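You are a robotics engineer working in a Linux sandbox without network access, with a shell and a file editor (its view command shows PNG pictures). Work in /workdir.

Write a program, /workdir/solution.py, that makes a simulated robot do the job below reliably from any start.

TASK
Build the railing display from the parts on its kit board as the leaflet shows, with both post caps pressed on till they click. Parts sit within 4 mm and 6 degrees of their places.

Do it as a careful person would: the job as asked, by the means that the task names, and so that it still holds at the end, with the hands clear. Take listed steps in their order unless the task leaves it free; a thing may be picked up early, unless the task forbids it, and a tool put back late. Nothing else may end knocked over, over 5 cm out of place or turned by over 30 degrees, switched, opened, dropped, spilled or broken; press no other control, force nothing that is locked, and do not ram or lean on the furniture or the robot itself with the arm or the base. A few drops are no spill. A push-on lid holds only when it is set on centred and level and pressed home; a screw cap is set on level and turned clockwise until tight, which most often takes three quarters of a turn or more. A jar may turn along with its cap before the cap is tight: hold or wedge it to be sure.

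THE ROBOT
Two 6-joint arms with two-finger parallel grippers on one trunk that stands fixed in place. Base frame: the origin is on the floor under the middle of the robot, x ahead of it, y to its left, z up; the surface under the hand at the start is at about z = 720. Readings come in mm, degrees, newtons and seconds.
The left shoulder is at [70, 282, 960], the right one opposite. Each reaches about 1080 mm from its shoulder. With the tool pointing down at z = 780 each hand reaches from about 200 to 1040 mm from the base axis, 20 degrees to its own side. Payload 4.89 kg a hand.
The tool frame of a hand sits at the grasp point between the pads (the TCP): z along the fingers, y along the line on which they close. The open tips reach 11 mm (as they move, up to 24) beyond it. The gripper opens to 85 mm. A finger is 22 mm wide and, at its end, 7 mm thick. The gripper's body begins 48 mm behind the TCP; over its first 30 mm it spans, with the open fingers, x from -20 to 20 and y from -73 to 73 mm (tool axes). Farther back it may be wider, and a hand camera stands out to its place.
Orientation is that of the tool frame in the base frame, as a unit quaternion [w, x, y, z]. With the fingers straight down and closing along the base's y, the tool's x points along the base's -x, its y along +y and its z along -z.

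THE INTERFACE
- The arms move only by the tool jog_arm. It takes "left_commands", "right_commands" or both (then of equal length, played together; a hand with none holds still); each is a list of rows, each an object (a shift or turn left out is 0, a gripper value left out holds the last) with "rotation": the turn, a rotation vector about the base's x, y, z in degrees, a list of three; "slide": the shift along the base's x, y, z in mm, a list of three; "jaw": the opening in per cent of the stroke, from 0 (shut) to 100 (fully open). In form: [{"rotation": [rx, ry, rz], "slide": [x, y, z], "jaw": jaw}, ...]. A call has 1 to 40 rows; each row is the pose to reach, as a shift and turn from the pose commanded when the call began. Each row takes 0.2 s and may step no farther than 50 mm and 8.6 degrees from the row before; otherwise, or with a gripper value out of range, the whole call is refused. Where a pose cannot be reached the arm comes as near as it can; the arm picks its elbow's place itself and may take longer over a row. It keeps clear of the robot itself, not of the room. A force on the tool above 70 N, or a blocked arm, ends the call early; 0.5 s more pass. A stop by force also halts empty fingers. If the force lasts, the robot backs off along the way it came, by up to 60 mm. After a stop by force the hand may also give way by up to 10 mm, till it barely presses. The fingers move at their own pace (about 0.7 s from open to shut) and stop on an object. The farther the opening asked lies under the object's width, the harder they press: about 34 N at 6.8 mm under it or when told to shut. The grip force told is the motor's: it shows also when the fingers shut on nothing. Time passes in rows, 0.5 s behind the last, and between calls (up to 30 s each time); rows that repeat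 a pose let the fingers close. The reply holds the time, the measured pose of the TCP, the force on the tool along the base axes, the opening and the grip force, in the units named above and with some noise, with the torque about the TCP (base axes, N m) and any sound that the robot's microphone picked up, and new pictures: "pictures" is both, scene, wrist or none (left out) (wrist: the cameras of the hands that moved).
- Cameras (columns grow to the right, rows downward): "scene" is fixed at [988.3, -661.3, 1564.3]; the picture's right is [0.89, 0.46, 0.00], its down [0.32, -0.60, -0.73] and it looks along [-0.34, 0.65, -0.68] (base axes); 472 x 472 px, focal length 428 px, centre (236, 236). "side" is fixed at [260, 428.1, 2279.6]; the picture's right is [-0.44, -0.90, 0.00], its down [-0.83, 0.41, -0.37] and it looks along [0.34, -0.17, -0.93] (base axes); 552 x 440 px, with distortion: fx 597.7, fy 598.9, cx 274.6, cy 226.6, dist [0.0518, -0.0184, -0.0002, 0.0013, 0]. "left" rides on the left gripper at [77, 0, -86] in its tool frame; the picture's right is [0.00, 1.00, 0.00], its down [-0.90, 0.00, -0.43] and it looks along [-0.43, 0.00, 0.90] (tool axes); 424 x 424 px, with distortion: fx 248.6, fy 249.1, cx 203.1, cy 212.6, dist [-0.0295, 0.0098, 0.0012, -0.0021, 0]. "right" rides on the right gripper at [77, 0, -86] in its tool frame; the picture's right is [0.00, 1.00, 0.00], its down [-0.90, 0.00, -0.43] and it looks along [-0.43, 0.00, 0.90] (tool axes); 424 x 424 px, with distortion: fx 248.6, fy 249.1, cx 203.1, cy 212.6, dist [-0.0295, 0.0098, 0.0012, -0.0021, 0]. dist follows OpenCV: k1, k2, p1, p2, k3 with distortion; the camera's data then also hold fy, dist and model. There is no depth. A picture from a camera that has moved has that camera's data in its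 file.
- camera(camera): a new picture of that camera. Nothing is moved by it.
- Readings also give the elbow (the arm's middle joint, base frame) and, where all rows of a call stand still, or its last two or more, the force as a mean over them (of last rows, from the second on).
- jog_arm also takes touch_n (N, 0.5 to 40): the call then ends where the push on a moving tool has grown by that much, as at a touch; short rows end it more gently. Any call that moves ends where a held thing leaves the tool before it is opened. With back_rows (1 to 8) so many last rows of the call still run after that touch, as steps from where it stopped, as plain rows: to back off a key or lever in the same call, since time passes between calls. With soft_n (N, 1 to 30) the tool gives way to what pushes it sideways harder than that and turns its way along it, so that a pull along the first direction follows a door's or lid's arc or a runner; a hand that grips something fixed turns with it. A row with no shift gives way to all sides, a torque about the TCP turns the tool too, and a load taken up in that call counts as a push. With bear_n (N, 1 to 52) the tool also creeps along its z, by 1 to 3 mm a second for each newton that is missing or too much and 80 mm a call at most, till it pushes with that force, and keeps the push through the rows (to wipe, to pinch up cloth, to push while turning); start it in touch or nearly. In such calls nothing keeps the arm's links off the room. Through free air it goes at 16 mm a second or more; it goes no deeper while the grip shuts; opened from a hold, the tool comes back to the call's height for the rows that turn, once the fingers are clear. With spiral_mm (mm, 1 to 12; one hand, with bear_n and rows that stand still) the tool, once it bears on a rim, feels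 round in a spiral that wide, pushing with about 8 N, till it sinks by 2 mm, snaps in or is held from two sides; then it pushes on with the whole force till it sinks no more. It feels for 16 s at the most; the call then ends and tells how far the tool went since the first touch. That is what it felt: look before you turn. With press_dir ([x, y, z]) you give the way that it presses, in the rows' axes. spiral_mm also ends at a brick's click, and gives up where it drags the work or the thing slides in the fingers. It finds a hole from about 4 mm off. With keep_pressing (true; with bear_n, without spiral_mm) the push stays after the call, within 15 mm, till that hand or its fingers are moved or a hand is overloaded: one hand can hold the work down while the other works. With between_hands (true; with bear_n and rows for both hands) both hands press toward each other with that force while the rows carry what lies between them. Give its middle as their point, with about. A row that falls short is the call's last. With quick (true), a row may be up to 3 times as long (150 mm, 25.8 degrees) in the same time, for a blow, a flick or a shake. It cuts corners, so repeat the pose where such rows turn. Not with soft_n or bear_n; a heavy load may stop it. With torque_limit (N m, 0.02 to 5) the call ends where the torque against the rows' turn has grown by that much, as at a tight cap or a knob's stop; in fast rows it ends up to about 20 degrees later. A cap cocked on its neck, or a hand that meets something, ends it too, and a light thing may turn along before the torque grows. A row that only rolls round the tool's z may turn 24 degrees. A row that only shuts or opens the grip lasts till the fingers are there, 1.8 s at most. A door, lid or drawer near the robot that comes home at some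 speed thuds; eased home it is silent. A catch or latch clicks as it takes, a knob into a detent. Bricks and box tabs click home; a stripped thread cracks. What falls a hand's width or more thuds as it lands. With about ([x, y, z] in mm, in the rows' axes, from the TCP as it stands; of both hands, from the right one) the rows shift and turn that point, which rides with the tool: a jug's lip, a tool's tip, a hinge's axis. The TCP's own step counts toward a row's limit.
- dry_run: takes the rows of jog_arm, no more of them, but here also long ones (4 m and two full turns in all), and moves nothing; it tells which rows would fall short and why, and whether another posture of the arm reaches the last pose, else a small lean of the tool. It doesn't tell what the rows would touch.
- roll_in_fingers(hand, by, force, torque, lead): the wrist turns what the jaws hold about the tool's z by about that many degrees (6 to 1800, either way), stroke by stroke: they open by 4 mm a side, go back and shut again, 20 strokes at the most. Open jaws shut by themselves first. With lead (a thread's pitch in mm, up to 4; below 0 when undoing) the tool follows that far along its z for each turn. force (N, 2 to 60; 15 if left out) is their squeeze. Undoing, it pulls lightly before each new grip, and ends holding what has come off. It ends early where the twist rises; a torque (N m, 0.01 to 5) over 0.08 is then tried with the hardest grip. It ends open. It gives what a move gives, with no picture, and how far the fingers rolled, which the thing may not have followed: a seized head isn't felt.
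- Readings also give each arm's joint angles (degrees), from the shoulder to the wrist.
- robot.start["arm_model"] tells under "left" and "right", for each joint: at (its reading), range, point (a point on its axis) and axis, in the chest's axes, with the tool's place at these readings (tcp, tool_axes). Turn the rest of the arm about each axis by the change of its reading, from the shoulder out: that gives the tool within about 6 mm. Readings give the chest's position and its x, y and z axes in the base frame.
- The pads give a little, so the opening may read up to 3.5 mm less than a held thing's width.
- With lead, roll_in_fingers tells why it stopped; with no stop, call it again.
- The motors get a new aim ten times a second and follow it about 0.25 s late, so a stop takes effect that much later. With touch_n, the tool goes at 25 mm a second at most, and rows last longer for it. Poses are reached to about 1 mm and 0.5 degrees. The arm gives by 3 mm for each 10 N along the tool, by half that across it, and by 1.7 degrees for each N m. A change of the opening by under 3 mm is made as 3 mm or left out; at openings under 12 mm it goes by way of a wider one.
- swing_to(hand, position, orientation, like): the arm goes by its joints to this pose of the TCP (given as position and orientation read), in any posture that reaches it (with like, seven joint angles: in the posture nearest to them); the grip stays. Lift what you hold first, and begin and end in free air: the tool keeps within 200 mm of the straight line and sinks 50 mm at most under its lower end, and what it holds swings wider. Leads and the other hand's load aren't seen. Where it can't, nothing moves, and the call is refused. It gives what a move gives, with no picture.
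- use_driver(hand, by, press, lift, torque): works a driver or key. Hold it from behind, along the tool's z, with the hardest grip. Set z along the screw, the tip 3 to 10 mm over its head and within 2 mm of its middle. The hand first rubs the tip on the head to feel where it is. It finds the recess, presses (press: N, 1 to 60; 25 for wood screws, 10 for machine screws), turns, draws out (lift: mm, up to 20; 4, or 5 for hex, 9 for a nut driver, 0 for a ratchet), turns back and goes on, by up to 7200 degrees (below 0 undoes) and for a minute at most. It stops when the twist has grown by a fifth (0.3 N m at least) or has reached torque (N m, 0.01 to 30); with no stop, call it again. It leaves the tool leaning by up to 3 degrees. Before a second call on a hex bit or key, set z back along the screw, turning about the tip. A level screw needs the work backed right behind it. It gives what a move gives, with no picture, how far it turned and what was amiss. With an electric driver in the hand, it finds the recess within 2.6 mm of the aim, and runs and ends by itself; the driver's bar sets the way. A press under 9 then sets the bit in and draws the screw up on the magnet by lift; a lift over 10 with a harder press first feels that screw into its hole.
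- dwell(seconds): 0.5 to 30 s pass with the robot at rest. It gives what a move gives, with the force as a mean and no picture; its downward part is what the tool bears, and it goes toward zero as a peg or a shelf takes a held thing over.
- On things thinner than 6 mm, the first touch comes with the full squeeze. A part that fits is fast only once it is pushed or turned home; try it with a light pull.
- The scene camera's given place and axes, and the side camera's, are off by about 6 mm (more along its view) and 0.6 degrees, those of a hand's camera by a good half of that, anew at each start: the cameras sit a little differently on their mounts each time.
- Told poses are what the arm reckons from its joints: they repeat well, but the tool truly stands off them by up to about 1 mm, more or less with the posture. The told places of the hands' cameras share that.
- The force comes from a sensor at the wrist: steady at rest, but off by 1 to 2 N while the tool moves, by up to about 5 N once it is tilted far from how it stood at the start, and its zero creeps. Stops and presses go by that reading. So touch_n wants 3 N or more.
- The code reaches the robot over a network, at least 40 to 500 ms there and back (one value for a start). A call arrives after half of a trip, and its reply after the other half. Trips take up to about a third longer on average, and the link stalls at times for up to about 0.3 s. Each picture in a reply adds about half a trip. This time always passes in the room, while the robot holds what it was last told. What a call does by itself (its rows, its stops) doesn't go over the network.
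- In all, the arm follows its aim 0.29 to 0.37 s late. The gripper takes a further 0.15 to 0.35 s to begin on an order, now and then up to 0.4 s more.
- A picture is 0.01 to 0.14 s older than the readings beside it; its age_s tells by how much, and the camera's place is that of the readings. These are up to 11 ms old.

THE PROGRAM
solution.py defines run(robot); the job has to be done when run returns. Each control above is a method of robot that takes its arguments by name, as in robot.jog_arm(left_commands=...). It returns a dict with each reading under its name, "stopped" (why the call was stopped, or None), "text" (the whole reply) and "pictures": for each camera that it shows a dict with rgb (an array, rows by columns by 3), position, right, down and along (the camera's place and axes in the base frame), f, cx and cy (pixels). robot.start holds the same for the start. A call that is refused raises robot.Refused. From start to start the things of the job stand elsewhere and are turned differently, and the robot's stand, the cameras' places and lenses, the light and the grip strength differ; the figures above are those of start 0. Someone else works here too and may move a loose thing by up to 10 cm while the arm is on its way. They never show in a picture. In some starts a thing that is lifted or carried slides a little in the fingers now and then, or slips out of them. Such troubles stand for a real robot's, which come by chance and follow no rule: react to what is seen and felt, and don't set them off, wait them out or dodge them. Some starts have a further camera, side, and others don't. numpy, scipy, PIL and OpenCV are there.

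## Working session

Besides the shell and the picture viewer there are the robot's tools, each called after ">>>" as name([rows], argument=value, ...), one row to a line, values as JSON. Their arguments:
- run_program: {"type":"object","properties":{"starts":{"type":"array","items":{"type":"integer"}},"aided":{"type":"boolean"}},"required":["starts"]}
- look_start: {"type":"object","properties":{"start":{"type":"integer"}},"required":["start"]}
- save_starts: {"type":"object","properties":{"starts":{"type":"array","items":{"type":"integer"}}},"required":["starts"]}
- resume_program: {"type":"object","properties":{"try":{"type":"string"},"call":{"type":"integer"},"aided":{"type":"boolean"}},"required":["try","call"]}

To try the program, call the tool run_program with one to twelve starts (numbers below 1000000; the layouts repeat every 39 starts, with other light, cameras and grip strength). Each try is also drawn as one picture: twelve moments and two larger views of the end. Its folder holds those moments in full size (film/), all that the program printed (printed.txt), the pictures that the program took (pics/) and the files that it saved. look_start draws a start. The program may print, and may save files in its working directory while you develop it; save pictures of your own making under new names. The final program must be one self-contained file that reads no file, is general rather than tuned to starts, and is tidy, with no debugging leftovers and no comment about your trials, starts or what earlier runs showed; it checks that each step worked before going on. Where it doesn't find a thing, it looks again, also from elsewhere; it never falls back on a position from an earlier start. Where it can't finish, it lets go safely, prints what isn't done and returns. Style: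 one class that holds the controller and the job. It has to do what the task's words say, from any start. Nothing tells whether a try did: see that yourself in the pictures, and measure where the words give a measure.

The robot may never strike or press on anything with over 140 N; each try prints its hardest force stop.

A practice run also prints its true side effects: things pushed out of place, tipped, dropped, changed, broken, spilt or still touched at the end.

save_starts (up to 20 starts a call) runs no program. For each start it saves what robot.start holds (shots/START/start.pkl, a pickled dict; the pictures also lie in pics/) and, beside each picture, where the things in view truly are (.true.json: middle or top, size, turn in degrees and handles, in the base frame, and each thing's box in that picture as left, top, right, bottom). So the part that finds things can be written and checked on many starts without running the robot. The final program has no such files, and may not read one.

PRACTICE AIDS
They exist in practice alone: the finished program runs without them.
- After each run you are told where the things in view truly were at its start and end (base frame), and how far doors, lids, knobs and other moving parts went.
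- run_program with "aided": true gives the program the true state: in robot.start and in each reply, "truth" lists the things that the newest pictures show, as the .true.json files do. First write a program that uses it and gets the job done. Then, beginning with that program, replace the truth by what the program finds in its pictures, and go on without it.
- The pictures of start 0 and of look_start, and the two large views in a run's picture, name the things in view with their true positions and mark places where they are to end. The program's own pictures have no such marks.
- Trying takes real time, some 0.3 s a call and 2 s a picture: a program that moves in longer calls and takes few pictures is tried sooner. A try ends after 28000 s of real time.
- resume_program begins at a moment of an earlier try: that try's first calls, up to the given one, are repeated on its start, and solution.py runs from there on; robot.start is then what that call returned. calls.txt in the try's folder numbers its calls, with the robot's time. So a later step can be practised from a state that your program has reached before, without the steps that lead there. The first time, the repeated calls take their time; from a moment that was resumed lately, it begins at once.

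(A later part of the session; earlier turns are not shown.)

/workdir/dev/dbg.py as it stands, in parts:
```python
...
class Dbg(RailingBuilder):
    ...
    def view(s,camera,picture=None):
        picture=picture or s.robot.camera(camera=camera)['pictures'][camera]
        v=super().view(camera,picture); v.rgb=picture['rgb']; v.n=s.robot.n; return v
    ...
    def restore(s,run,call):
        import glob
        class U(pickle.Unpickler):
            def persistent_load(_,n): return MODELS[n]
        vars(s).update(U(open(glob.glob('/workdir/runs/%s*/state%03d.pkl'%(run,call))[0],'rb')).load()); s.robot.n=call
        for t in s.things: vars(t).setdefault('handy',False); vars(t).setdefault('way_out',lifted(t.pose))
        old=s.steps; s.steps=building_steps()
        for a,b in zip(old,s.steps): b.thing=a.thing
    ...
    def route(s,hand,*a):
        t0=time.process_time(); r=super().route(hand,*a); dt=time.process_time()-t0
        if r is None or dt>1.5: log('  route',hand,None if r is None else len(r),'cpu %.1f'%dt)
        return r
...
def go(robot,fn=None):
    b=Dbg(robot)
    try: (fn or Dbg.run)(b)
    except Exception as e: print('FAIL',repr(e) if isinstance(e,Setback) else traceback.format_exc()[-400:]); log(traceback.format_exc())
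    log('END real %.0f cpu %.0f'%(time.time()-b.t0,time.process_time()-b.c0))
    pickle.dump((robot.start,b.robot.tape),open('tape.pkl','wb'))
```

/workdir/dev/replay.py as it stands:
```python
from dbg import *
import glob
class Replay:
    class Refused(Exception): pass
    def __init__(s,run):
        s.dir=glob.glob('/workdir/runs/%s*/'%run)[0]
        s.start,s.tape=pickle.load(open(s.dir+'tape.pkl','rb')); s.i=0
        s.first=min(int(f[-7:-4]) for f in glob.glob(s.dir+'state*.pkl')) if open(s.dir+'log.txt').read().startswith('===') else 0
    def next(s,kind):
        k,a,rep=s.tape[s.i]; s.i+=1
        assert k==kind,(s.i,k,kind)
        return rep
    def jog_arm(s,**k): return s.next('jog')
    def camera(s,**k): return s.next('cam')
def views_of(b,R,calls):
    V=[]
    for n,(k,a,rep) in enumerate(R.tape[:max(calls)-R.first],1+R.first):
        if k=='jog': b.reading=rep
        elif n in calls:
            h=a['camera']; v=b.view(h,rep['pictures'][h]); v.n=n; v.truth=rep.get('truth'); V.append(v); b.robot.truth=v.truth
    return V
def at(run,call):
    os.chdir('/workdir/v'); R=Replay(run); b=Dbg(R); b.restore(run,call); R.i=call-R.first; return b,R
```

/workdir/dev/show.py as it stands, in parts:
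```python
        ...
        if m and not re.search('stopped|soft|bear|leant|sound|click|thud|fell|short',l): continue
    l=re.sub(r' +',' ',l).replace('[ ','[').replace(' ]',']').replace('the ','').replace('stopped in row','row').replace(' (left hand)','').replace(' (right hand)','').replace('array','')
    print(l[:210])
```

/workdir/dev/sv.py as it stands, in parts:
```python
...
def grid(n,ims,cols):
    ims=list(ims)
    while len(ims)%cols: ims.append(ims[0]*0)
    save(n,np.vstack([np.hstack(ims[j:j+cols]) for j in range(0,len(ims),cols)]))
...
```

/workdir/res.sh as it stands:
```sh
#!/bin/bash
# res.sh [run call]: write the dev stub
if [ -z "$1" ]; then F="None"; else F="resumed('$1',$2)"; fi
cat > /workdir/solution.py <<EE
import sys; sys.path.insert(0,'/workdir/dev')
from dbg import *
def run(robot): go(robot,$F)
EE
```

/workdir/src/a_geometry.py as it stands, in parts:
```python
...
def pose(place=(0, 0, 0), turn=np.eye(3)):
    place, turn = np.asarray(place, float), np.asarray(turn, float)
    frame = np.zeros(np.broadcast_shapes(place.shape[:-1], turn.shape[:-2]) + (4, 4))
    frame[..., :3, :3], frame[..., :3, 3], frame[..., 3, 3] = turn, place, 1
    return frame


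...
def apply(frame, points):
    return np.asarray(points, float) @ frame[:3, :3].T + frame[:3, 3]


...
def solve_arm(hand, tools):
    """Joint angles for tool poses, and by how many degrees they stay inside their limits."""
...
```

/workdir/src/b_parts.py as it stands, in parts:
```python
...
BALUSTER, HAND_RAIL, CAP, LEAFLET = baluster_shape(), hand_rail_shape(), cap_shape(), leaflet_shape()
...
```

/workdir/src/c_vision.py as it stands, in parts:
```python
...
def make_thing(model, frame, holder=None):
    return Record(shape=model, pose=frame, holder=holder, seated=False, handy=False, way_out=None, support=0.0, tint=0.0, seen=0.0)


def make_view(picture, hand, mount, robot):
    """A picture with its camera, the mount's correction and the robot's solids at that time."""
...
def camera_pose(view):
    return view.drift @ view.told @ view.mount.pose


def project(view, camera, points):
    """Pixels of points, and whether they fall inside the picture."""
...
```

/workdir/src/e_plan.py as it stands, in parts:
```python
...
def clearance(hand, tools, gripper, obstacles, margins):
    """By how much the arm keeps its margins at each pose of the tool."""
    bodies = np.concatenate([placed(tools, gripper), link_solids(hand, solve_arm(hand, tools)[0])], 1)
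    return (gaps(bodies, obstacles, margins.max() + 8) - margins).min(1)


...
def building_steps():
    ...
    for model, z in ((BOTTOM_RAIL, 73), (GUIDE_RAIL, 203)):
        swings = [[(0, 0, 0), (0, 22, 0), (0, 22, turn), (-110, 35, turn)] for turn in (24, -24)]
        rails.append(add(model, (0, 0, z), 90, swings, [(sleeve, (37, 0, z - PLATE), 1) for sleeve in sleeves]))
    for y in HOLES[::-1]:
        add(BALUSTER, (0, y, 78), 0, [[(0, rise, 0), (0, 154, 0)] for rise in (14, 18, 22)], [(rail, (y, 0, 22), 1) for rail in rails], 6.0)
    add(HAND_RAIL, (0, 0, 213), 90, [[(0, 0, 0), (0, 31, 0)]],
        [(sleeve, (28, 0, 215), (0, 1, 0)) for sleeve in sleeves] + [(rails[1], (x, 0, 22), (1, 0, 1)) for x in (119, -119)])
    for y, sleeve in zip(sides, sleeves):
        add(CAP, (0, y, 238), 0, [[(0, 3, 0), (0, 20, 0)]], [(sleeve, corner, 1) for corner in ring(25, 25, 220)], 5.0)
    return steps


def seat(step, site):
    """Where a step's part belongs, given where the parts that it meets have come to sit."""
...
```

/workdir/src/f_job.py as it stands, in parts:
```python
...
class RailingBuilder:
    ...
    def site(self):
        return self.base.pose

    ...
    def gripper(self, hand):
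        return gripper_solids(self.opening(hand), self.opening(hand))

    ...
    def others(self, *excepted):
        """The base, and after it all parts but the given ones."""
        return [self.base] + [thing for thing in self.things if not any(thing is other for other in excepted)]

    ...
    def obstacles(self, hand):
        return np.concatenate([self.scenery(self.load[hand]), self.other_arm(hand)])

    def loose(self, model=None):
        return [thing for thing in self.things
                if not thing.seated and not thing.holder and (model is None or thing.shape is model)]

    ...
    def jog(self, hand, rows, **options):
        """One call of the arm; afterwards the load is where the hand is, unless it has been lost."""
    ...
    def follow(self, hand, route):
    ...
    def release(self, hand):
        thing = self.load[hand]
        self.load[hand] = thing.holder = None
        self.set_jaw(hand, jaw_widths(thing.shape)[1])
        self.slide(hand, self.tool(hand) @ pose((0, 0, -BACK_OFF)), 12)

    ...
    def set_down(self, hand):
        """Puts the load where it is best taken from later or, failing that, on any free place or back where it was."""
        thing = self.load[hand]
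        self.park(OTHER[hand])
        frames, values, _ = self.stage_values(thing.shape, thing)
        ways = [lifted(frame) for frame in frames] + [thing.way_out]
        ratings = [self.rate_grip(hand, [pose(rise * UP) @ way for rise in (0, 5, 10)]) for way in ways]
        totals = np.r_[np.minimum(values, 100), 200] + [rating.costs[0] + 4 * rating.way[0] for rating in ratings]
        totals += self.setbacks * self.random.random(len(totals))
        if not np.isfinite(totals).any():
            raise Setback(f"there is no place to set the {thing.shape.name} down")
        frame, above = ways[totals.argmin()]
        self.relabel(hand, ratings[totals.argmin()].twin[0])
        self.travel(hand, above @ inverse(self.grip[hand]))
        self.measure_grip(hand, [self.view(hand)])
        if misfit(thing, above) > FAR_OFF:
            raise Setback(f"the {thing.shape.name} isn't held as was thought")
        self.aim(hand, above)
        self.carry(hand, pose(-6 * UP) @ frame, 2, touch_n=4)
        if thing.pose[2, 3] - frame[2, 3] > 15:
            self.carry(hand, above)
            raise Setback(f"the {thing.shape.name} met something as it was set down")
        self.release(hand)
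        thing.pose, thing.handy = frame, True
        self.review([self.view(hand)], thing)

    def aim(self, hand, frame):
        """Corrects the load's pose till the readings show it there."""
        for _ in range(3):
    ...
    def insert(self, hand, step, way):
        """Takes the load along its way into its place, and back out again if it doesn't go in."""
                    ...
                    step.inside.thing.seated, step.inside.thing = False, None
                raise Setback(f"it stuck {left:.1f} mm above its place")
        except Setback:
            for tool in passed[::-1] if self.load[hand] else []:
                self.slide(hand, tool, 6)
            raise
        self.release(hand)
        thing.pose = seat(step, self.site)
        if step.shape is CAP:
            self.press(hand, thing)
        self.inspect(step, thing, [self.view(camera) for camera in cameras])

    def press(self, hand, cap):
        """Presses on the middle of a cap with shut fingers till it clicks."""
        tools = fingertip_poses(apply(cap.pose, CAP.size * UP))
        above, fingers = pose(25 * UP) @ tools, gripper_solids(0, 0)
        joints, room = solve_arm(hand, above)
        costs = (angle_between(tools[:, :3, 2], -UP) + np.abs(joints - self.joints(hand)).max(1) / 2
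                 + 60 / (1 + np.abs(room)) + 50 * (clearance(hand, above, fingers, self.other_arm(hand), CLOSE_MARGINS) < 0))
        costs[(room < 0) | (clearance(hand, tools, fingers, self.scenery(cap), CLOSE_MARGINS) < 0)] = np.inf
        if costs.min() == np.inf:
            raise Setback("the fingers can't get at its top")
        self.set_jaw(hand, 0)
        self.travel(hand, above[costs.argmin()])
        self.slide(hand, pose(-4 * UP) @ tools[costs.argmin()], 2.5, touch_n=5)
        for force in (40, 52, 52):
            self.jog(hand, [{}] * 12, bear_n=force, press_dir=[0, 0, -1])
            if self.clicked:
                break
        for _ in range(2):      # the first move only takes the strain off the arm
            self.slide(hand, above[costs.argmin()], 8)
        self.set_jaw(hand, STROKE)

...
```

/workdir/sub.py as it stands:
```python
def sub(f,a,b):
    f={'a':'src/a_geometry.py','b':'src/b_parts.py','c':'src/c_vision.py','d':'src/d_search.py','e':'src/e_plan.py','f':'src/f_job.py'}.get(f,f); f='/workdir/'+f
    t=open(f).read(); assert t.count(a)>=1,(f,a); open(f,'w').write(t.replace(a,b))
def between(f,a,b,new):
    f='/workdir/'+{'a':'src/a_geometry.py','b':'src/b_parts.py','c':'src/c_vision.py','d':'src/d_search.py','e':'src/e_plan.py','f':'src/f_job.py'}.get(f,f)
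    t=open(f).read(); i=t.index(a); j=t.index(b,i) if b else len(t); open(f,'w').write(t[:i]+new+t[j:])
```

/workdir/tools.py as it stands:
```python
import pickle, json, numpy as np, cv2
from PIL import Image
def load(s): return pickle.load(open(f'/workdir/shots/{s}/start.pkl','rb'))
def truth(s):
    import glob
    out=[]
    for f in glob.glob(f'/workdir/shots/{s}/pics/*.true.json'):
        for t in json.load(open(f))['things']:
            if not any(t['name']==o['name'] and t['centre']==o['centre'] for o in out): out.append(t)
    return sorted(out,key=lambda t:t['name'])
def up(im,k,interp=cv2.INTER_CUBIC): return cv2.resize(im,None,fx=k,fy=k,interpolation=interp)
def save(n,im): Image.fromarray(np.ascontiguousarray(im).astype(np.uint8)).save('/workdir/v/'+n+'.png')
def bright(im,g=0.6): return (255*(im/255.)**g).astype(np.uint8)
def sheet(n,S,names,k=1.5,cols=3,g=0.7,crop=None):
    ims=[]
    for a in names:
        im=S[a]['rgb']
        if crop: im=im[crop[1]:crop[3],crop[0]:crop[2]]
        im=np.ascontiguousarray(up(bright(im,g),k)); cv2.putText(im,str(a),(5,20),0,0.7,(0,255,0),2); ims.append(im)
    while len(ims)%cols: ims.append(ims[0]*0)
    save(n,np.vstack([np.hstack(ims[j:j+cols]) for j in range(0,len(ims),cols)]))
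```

```bash
cd /workdir && for r in 017_start8 017_start37 017_start1; do echo $r; awk '/STEP cap/{f=1} f' runs/$r/log.txt | grep -E "soft|bear|heard|jaw72|touch5|measure.* 25[0-9]" | grep -v "^ *#.*jaw72.* 1[01][0-9][0-9]\.[0-9]*\] f" | sed 's/  */ /g; s/stopped in//; s/(left hand)//' | cut -c1-125; done
```

```text
017_start8
 #409 t866 l n11 touch5.0 soft3 p[860.6 352.3 998.5] f[0.7 0.5 0.3] w60.1 
 #410 t868 l n1 jaw72 p[860.6 352.2 997.6] f[ 0.7 0. -0.5] w72.0 
 #414 t876 l n12 touch5 p[ 862.7 353.5 1028.4] f[ 0.3 0. -0.1] w0.0  row 12 : TOUCH 
 #415 t879 l n12 bear40 p[ 862.2 353.8 1027.2] f[-1.3 0.2 40.2] w0.0 heard: snap
 measure #420 cap at [ -0.9 170.8 255.5] sup 0.81 tint 0.83 seen 161 vs truth [0.2 0.8 0.5] yaw 0.2/-90 tilt 0.2/0 drift [-0.
 #439 t930 l n11 touch5.0 soft3 p[858.9 11.1 999.6] f[1. 0.9 0.7] w60.1 
 #440 t932 l n1 jaw72 p[858.6 11.4 999.1] f[0.5 0.5 0. ] w72.0 heard: snap
 #444 t940 l n12 touch5 p[ 865. 12.2 1030.5] f[0.1 0.2 0.5] w0.0  row 12 : TOUCH 
 #445 t943 l n12 bear40 p[ 864.4 12.5 1030.3] f[ 2. 1.2 39.5] w0.0 
 measure #450 cap at [ -1.1 -170.8 256.8] sup 0.82 tint 0.91 seen 131 vs truth [ 0.4 0.2 -0.3] yaw -0.4/-90 tilt 0.4/0 drift 
017_start37
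 #375 t829 l n1 jaw72 p[ 813.1 183.3 1054. ] f[-0.4 0.3 -0.5] w72.4 
 #391 t867 l n11 touch5.0 soft3 p[813.5 351.4 998.6] f[ 0.1 0.2 -1.4] w60.1 
 #392 t869 l n1 jaw72 p[813.6 351.4 998.6] f[ 0.2 0.2 -0.6] w72.0 
 #396 t877 l n12 touch5 p[ 813.6 353.7 1029. ] f[-0.3 0.3 1. ] w0.0  row 12 : TOUCH heard: snap
 #397 t880 l n12 bear40 p[ 813.4 353.6 1028.8] f[-3.7 1.5 40.7] w0.0 
 measure #402 cap at [ 0. 170.3 256.6] sup 0.75 tint 0.77 seen 161 vs truth [-0.4 0. -0.3] yaw 0.4/-89 tilt 1.1/0 drift [0.2 
 #420 t930 l n11 touch5.0 soft3 p[811.2 11.8 998.8] f[ 0.6 -0.6 -0.3] w60.1 
 #421 t932 l n1 jaw72 p[811.2 11.9 998.8] f[ 0.7 -0.4 0. ] w72.0 
 #425 t940 l n12 touch5 p[ 815.8 12.7 1030.8] f[-0.5 0.1 0.4] w0.0  row 12 : TOUCH 
 #426 t944 l n12 bear40 p[ 815.4 12.6 1029.5] f[-0.4 1.9 39.4] w0.0 heard: snap
 measure #431 cap at [ -0. -170.2 255.6] sup 0.79 tint 0.86 seen 134 vs truth [0.3 0.5 0.5] yaw 0.5/-179 tilt 0.3/0 drift [ 0
017_start1
 #371 t930 l n11 touch5.0 soft3 p[ 860.7 403.1 1004.6] f[-0.2 -0.3 0.2] w60.1 
 #376 t941 l n12 touch5 p[ 862.7 404.6 1028.4] f[-0.8 1. 1.1] w0.0  row 12 : TOUCH heard: snap
 #377 t944 l n12 bear40 p[ 862.4 404.5 1028.2] f[-1. 1. 39.2] w0.0 
 measure #382 cap at [ -0.6 170.3 256.1] sup 0.68 tint 0.86 seen 142 vs truth [ 1.2 1.2 -0.8] yaw 0.2/0 tilt 0.7/0 drift [-0.
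 #412 t1027 l n1 jaw72 p[708.2 -1.8 759.4] f[-0.2 -0.1 0.4] w72.0 
 #415 t1031 l n1 jaw72 p[692.2 7.4 826.7] f[0. 0. 0.2] w72.0 
 #431 t1061 l n10 touch5.0 soft3 p[858.4 62.4 998.4] f[-0.5 -0.5 -0.3] w60.1 
 #432 t1062 l n1 jaw72 p[858.3 62.4 998.6] f[-0.3 -0.4 0.4] w72.0 
 #436 t1072 l n12 touch5 p[ 865.7 63.3 1030.1] f[0.3 0.2 1.8] w0.0  row 12 : TOUCH 
 #437 t1076 l n12 bear40 p[ 865.7 63.4 1029. ] f[-2.9 1.5 39.6] w0.0 heard: snap
 measure #442 cap at [ 0.5 -170.1 255.6] sup 0.77 tint 0.82 seen 157 vs truth [0.2 0.8 0.5] yaw -0.1/0 tilt 0.5/0 drift [-0.2
```

```bash
cd /workdir/dev && cat > t1.py <<'EOF'
from sv import *
out=[]
for run,calls,y in (('017_start8',(419,420),170),('017_start8',(449,450),-170),('017_start37',(401,402),170)):
    R=Replay(run); b=Dbg(R); st=sorted(glob.glob(R.dir+'state*.pkl'))[-1]; b.restore(run,int(st[-7:-4]))
    for n in calls:
        k,a,rep=R.tape[n-1]; h=a['camera']; P=rep['pictures'][h]; v=make_view(P,h,b.mounts[h],None)
        c=apply(b.site,(0,y,250)); p=project(v,camera_pose(v),c[None])[0][0]; k=4.5*norm(camera_pose(v)[:3,3]-c)/170
        im=np.pad(up(bright(P['rgb'],.6),k),((400,400),(400,400),(0,0))); x,yy=(p*k+400).astype(int); out.append(im[yy-210:yy+210,x-220:x+220])
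grid('a',out[0::2]+out[1::2],3)
EOF
python t1.py
```

```text
(no output)
```

View /workdir/v/a.png

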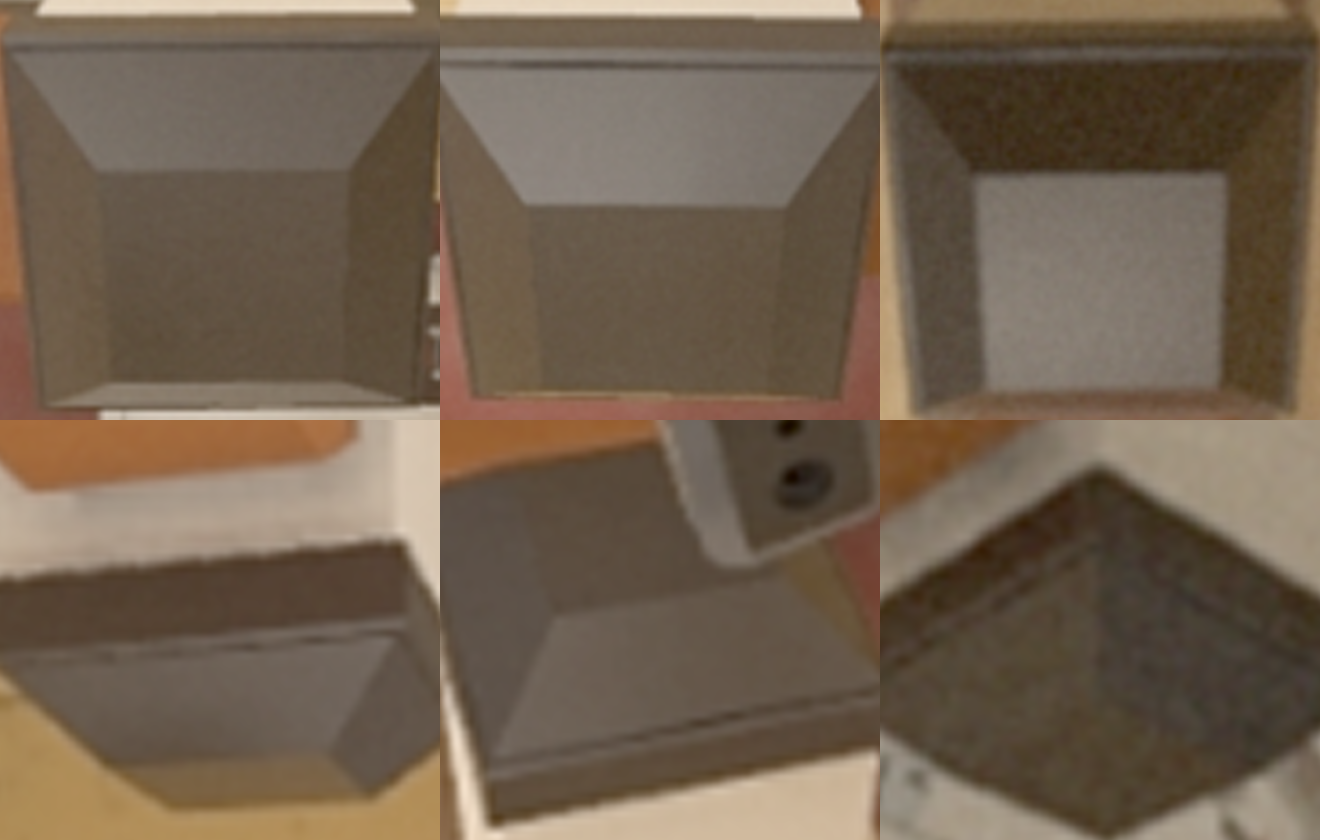

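```bash
cd /workdir && ls runs/017_start8/state* | tail -3; tail -5 runs/017_start8/calls.txt | cut -c1-120; cat >> dev/dbg.py <<'EOF'
def level_look(b,y,hand='left',name='lv'):
    c=apply(b.site,(0,y,248)); turn=np.array([rot('z',h)@rot('y',-p)@DOWN@rot('z',r) for h in range(-90,91,15) for p in range(45,125,5) for r in (0,180,90,-90)])
    ray=turn@rot('y',-CAMERA_SLANT-8)[:,2]; eyes=c-175*ray; tools=pose(eyes-turn@CAMERA_PLACE,turn)
    J,room=solve_arm(hand,tools); ok=(room>3)&(np.abs(eyes[:,2]-c[2])<9)
    ok[ok]=clearance(hand,tools[ok],b.gripper(hand),b.obstacles(hand),TRAVEL_MARGINS)>0
    for i in sorted(np.nonzero(ok)[0],key=lambda i:abs(ray[i,1])+abs(ray[i,2])*5):
        r=b.route(hand,tools[i])
        if r is not None: break
    b.follow(hand,r); v=b.view(hand); p=project(v,camera_pose(v),c[None])[0][0].astype(int)
    im=np.pad(v.rgb,((80,80),(80,80),(0,0)))[p[1]:p[1]+160,p[0]:p[0]+160]; cv2.imwrite('%s.png'%name,cv2.resize((255*(im/255.)**.6).astype(np.uint8),None,fx=4,fy=4,interpolation=cv2.INTER_CUBIC)[...,::-1])
EOF
cat > solution.py <<'EOF'
import sys; sys.path.insert(0,'/workdir/dev')
from dbg import *
def f(b):
    rd=b.reading; b.restore('017_start8',420); b.reading=rd
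    b.things=b.others(b.loose(CAP)[0])[1:]+[make_thing(CAP,b.site@b.steps[-1].goal)]
    level_look(b,170,'left','a'); level_look(b,-170,'left','b')
def run(robot): go(robot,f)
EOF
```

```text
runs/017_start8/state369.pkl
runs/017_start8/state391.pkl
runs/017_start8/state420.pkl
453 956.9 s camera
454 961.2 s jog_arm
455 965.5 s jog_arm
456 965.6 s camera
457 970.0 s jog_arm
```

>>> resume_program(try="017_start8", call=457, aided=true)

```text
start 8: the program ran to its end; ended at 983 s after 4 calls; force stops 0; side effects: none; picture: runs/018_start8/film.png
truly, at the start (base frame, mm): white trim collar middle [808.0, 483.0, 740.0], turned -94.0 degrees; bracketed post sleeve middle [926.0, -190.0, 841.0], turned -54.0 degrees; white trim collar middle [791.0, 691.0, 738.0], turned 7.0 degrees; bracketed post sleeve middle [1040.0, -342.0, 752.0], turned -83.0 degrees; white rail support middle [927.0, 674.0, 753.0], turned 100.0 degrees; white bottom rail middle [713.0, 503.0, 746.0], turned -90.0 degrees; silver guide rail middle [710.0, 107.0, 742.0], turned -105.0 degrees; black baluster middle [808.0, -93.0, 804.0], turned -90.0 degrees; black baluster middle [808.0, -140.0, 804.0], turned -90.0 degrees; black baluster middle [808.0, -187.0, 804.0], turned -90.0 degrees; black baluster middle [808.0, -234.0, 804.0], turned -90.0 degrees; black baluster middle [808.0, -281.0, 804.0], turned -90.0 degrees; cedar hand rail middle [703.0, -207.0, 744.0], turned -87.0 degrees; black post cap middle [892.0, 456.0, 748.0], turned 176.0 degrees; black post cap middle [918.0, 568.0, 748.0], turned -85.0 degrees; railing display base middle [863.0, 183.0, 800.0], turned -90.0 degrees
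truly, at the end (base frame, mm): white trim collar middle [863.0, 12.0, 768.0], turned -90.0 degrees; bracketed post sleeve middle [863.0, 344.0, 869.0], turned -90.0 degrees; white trim collar middle [863.0, 353.0, 768.0], turned -90.0 degrees; bracketed post sleeve middle [862.0, 21.0, 869.0], turned 90.0 degrees; white rail support middle [864.0, 183.0, 781.0], turned 71.0 degrees; white bottom rail middle [862.0, 182.0, 819.0], turned -90.0 degrees; silver guide rail middle [862.0, 182.0, 945.0], turned -90.0 degrees; black baluster middle [862.0, 276.0, 882.0], turned -105.0 degrees; black baluster middle [863.0, 230.0, 882.0], turned -75.0 degrees; black baluster middle [862.0, 182.0, 882.0], turned -46.0 degrees; black baluster middle [862.0, 135.0, 882.0], turned -60.0 degrees; black baluster middle [862.0, 88.0, 882.0], turned -61.0 degrees; cedar hand rail middle [862.0, 182.0, 957.0], turned -90.0 degrees; black post cap middle [862.0, 12.0, 988.0], turned -90.0 degrees; black post cap middle [863.0, 353.0, 986.0], turned -90.0 degrees; railing display base middle [863.0, 183.0, 800.0], turned -90.0 degrees
truly, parts that move: vice jaw slides from 0 (shut) to 80 (open) mm: -0 at the start, -0 to -0 on the way, -0 at the end
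```

```bash
cd /workdir && python -c "
import cv2,numpy as np
cv2.imwrite('v/a.png',np.hstack([cv2.imread('runs/018_start8/%s.png'%n) for n in 'ab']))"
```

```text
(no output)
```

View /workdir/v/a.png

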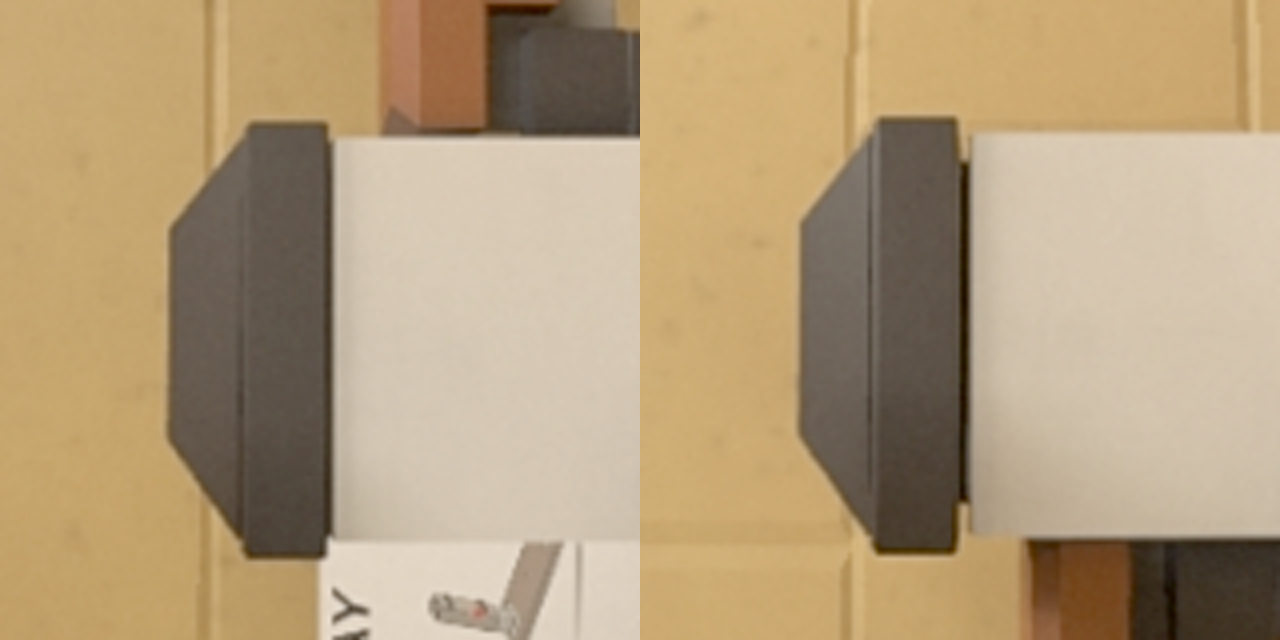

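```bash
cd /workdir && python - <<'EOF'
from sub import *
sub('e',"[[(0, 3, 0), (0, 20, 0)]]","[[(0, 6, 0), (0, 20, 0)]]")
sub('f','''            raise
        self.release(hand)
        thing.pose = seat(step, self.site)
        if step.shape is CAP:
            self.press(hand, thing)
''','''            raise
        if step.shape is CAP:
            self.bear_down(hand, 24)
        self.release(hand)
        thing.pose = seat(step, self.site)
        if step.shape is CAP and not self.clicked:
            self.press(hand, thing)
''')
sub('f','''    def press(self, hand, cap):''','''    def bear_down(self, hand, force):
        """One firm push straight down, after which the arm is eased till it barely presses."""
        self.jog(hand, [{}] * 8, bear_n=force, press_dir=[0, 0, -1])

    def press(self, hand, cap):''')
sub('f',"            self.jog(hand, [{}] * 12, bear_n=force, press_dir=[0, 0, -1])\n","            self.bear_down(hand, force)\n")
EOF
./res.sh 017_start8 391
```

```text
(no output)
```

>>> resume_program(try="017_start8", call=391, aided=true)

```text
start 8: the program ran to its end; ended at 950 s after 55 calls; force stops 0; side effects: none; picture: runs/019_start8/film.png
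truly, at the start (base frame, mm): white trim collar middle [808.0, 483.0, 740.0], turned -94.0 degrees; bracketed post sleeve middle [926.0, -190.0, 841.0], turned -54.0 degrees; white trim collar middle [791.0, 691.0, 738.0], turned 7.0 degrees; bracketed post sleeve middle [1040.0, -342.0, 752.0], turned -83.0 degrees; white rail support middle [927.0, 674.0, 753.0], turned 100.0 degrees; white bottom rail middle [713.0, 503.0, 746.0], turned -90.0 degrees; silver guide rail middle [710.0, 107.0, 742.0], turned -105.0 degrees; black baluster middle [808.0, -93.0, 804.0], turned -90.0 degrees; black baluster middle [808.0, -140.0, 804.0], turned -90.0 degrees; black baluster middle [808.0, -187.0, 804.0], turned -90.0 degrees; black baluster middle [808.0, -234.0, 804.0], turned -90.0 degrees; black baluster middle [808.0, -281.0, 804.0], turned -90.0 degrees; cedar hand rail middle [703.0, -207.0, 744.0], turned -87.0 degrees; black post cap middle [892.0, 456.0, 748.0], turned 176.0 degrees; black post cap middle [918.0, 568.0, 748.0], turned -85.0 degrees; railing display base middle [863.0, 183.0, 800.0], turned -90.0 degrees
truly, at the end (base frame, mm): white trim collar middle [863.0, 12.0, 768.0], turned -90.0 degrees; bracketed post sleeve middle [863.0, 344.0, 869.0], turned -90.0 degrees; white trim collar middle [863.0, 353.0, 768.0], turned -90.0 degrees; bracketed post sleeve middle [862.0, 21.0, 869.0], turned 90.0 degrees; white rail support middle [864.0, 183.0, 781.0], turned 71.0 degrees; white bottom rail middle [863.0, 182.0, 819.0], turned -90.0 degrees; silver guide rail middle [862.0, 181.0, 945.0], turned -90.0 degrees; black baluster middle [863.0, 276.0, 882.0], turned -105.0 degrees; black baluster middle [863.0, 230.0, 882.0], turned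 -75.0 degrees; black baluster middle [862.0, 182.0, 882.0], turned -46.0 degrees; black baluster middle [862.0, 135.0, 882.0], turned -60.0 degrees; black baluster middle [862.0, 88.0, 882.0], turned -61.0 degrees; cedar hand rail middle [862.0, 182.0, 957.0], turned -90.0 degrees; black post cap middle [862.0, 12.0, 986.0], turned -90.0 degrees; black post cap middle [863.0, 353.0, 986.0], turned 91.0 degrees; vice jaw middle [582.0, -580.0, 950.0], slid to -0.0 (shut 0.0, open 80.0)
truly, parts that move: vice jaw slides from 0 (shut) to 80 (open) mm: -0 at the start, -0 to -0 on the way, -0 at the end
The railing display is built and both caps have clicked.
```

```bash
cd /workdir && awk '/STEP cap/{f=1} f' runs/019_start8/log.txt | grep -A4 -E "soft" | sed 's/  */ /g; s/stopped in//; s/(left hand)//' | cut -c1-145; grep "inspect" runs/019_start8/log.txt
```

```text
 #410 t872 l n9 touch5.0 soft3 p[ 862.7 352.5 1004.4] f[-0.1 0. -1.1] w60.1  row 9 : TOUCH 
 #411 t874 l n8 bear24 p[862.6 352.1 995. ] f[-1.9 0. 20.8] w60.1 heard: snap
 #412 t877 l n1 jaw72 p[863.5 352.3 995. ] f[-0.1 -0.1 -1. ] w72.0 
 #413 t878 l n6 p[ 862.3 352.2 1052.7] f[ 0.5 0.2 -1.6] w72.0 
 measure #415 cap at [ -0.8 170.5 255.9] sup 0.83 tint 0.83 seen 161 vs truth [0.2 0.4 0.9] yaw 0.5/91 tilt 0.6/0 drift [-0.9 0.5 0.1] [ 0.7 -0.4
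--
 #434 t921 l n9 touch5.0 soft3 p[ 859.3 11.1 1000.4] f[ 0.7 0.6 -0.8] w60.1 
 #435 t924 l n8 bear24 p[858.8 11.4 995.8] f[-0.8 2. 22.4] w60.1 heard: snap
 #436 t926 l n1 jaw72 p[859.1 11.4 995.8] f[ 0.4 0.2 -0.5] w72.0 
 #437 t928 l n6 p[ 839.2 11.7 1048.7] f[ 0.5 0.3 -0.4] w72.0 
 measure #439 cap at [ -0.7 -170.6 255.7] sup 0.85 tint 0.94 seen 137 vs truth [0.7 0.3 0.6] yaw -0.2/-90 tilt 0.2/0 drift [-0.3 0. 0.1] [ 1.4 -0
 inspect cap misfit 0.2 [-0.  -0.1 -0.1] views 2
 inspect cap misfit 0.2 [-0.   0.1 -0.2] views 2
```

```bash
cd /workdir && python - <<'EOF'
from sub import *
sub('f','''        """One firm push straight down, after which the arm is eased till it barely presses."""
''','')
EOF
grep -n -A3 "def bear_down" src/f_job.py; ./res.sh; cat solution.py; cd dev && python -c "import dbg; print('ok')"; grep -h PRINT ../runs/017_*/log.txt
```

```text
570:    def bear_down(self, hand, force):
571-        self.jog(hand, [{}] * 8, bear_n=force, press_dir=[0, 0, -1])
572-
573-    def press(self, hand, cap):
import sys; sys.path.insert(0,'/workdir/dev')
from dbg import *
def run(robot): go(robot,None)
ok
PRINT cap: the cap slipped out of the fingers; trying again
PRINT The railing display is built and both caps have clicked.
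PRINT The railing display is built and both caps have clicked.
PRINT The railing display is built and both caps have clicked.
```

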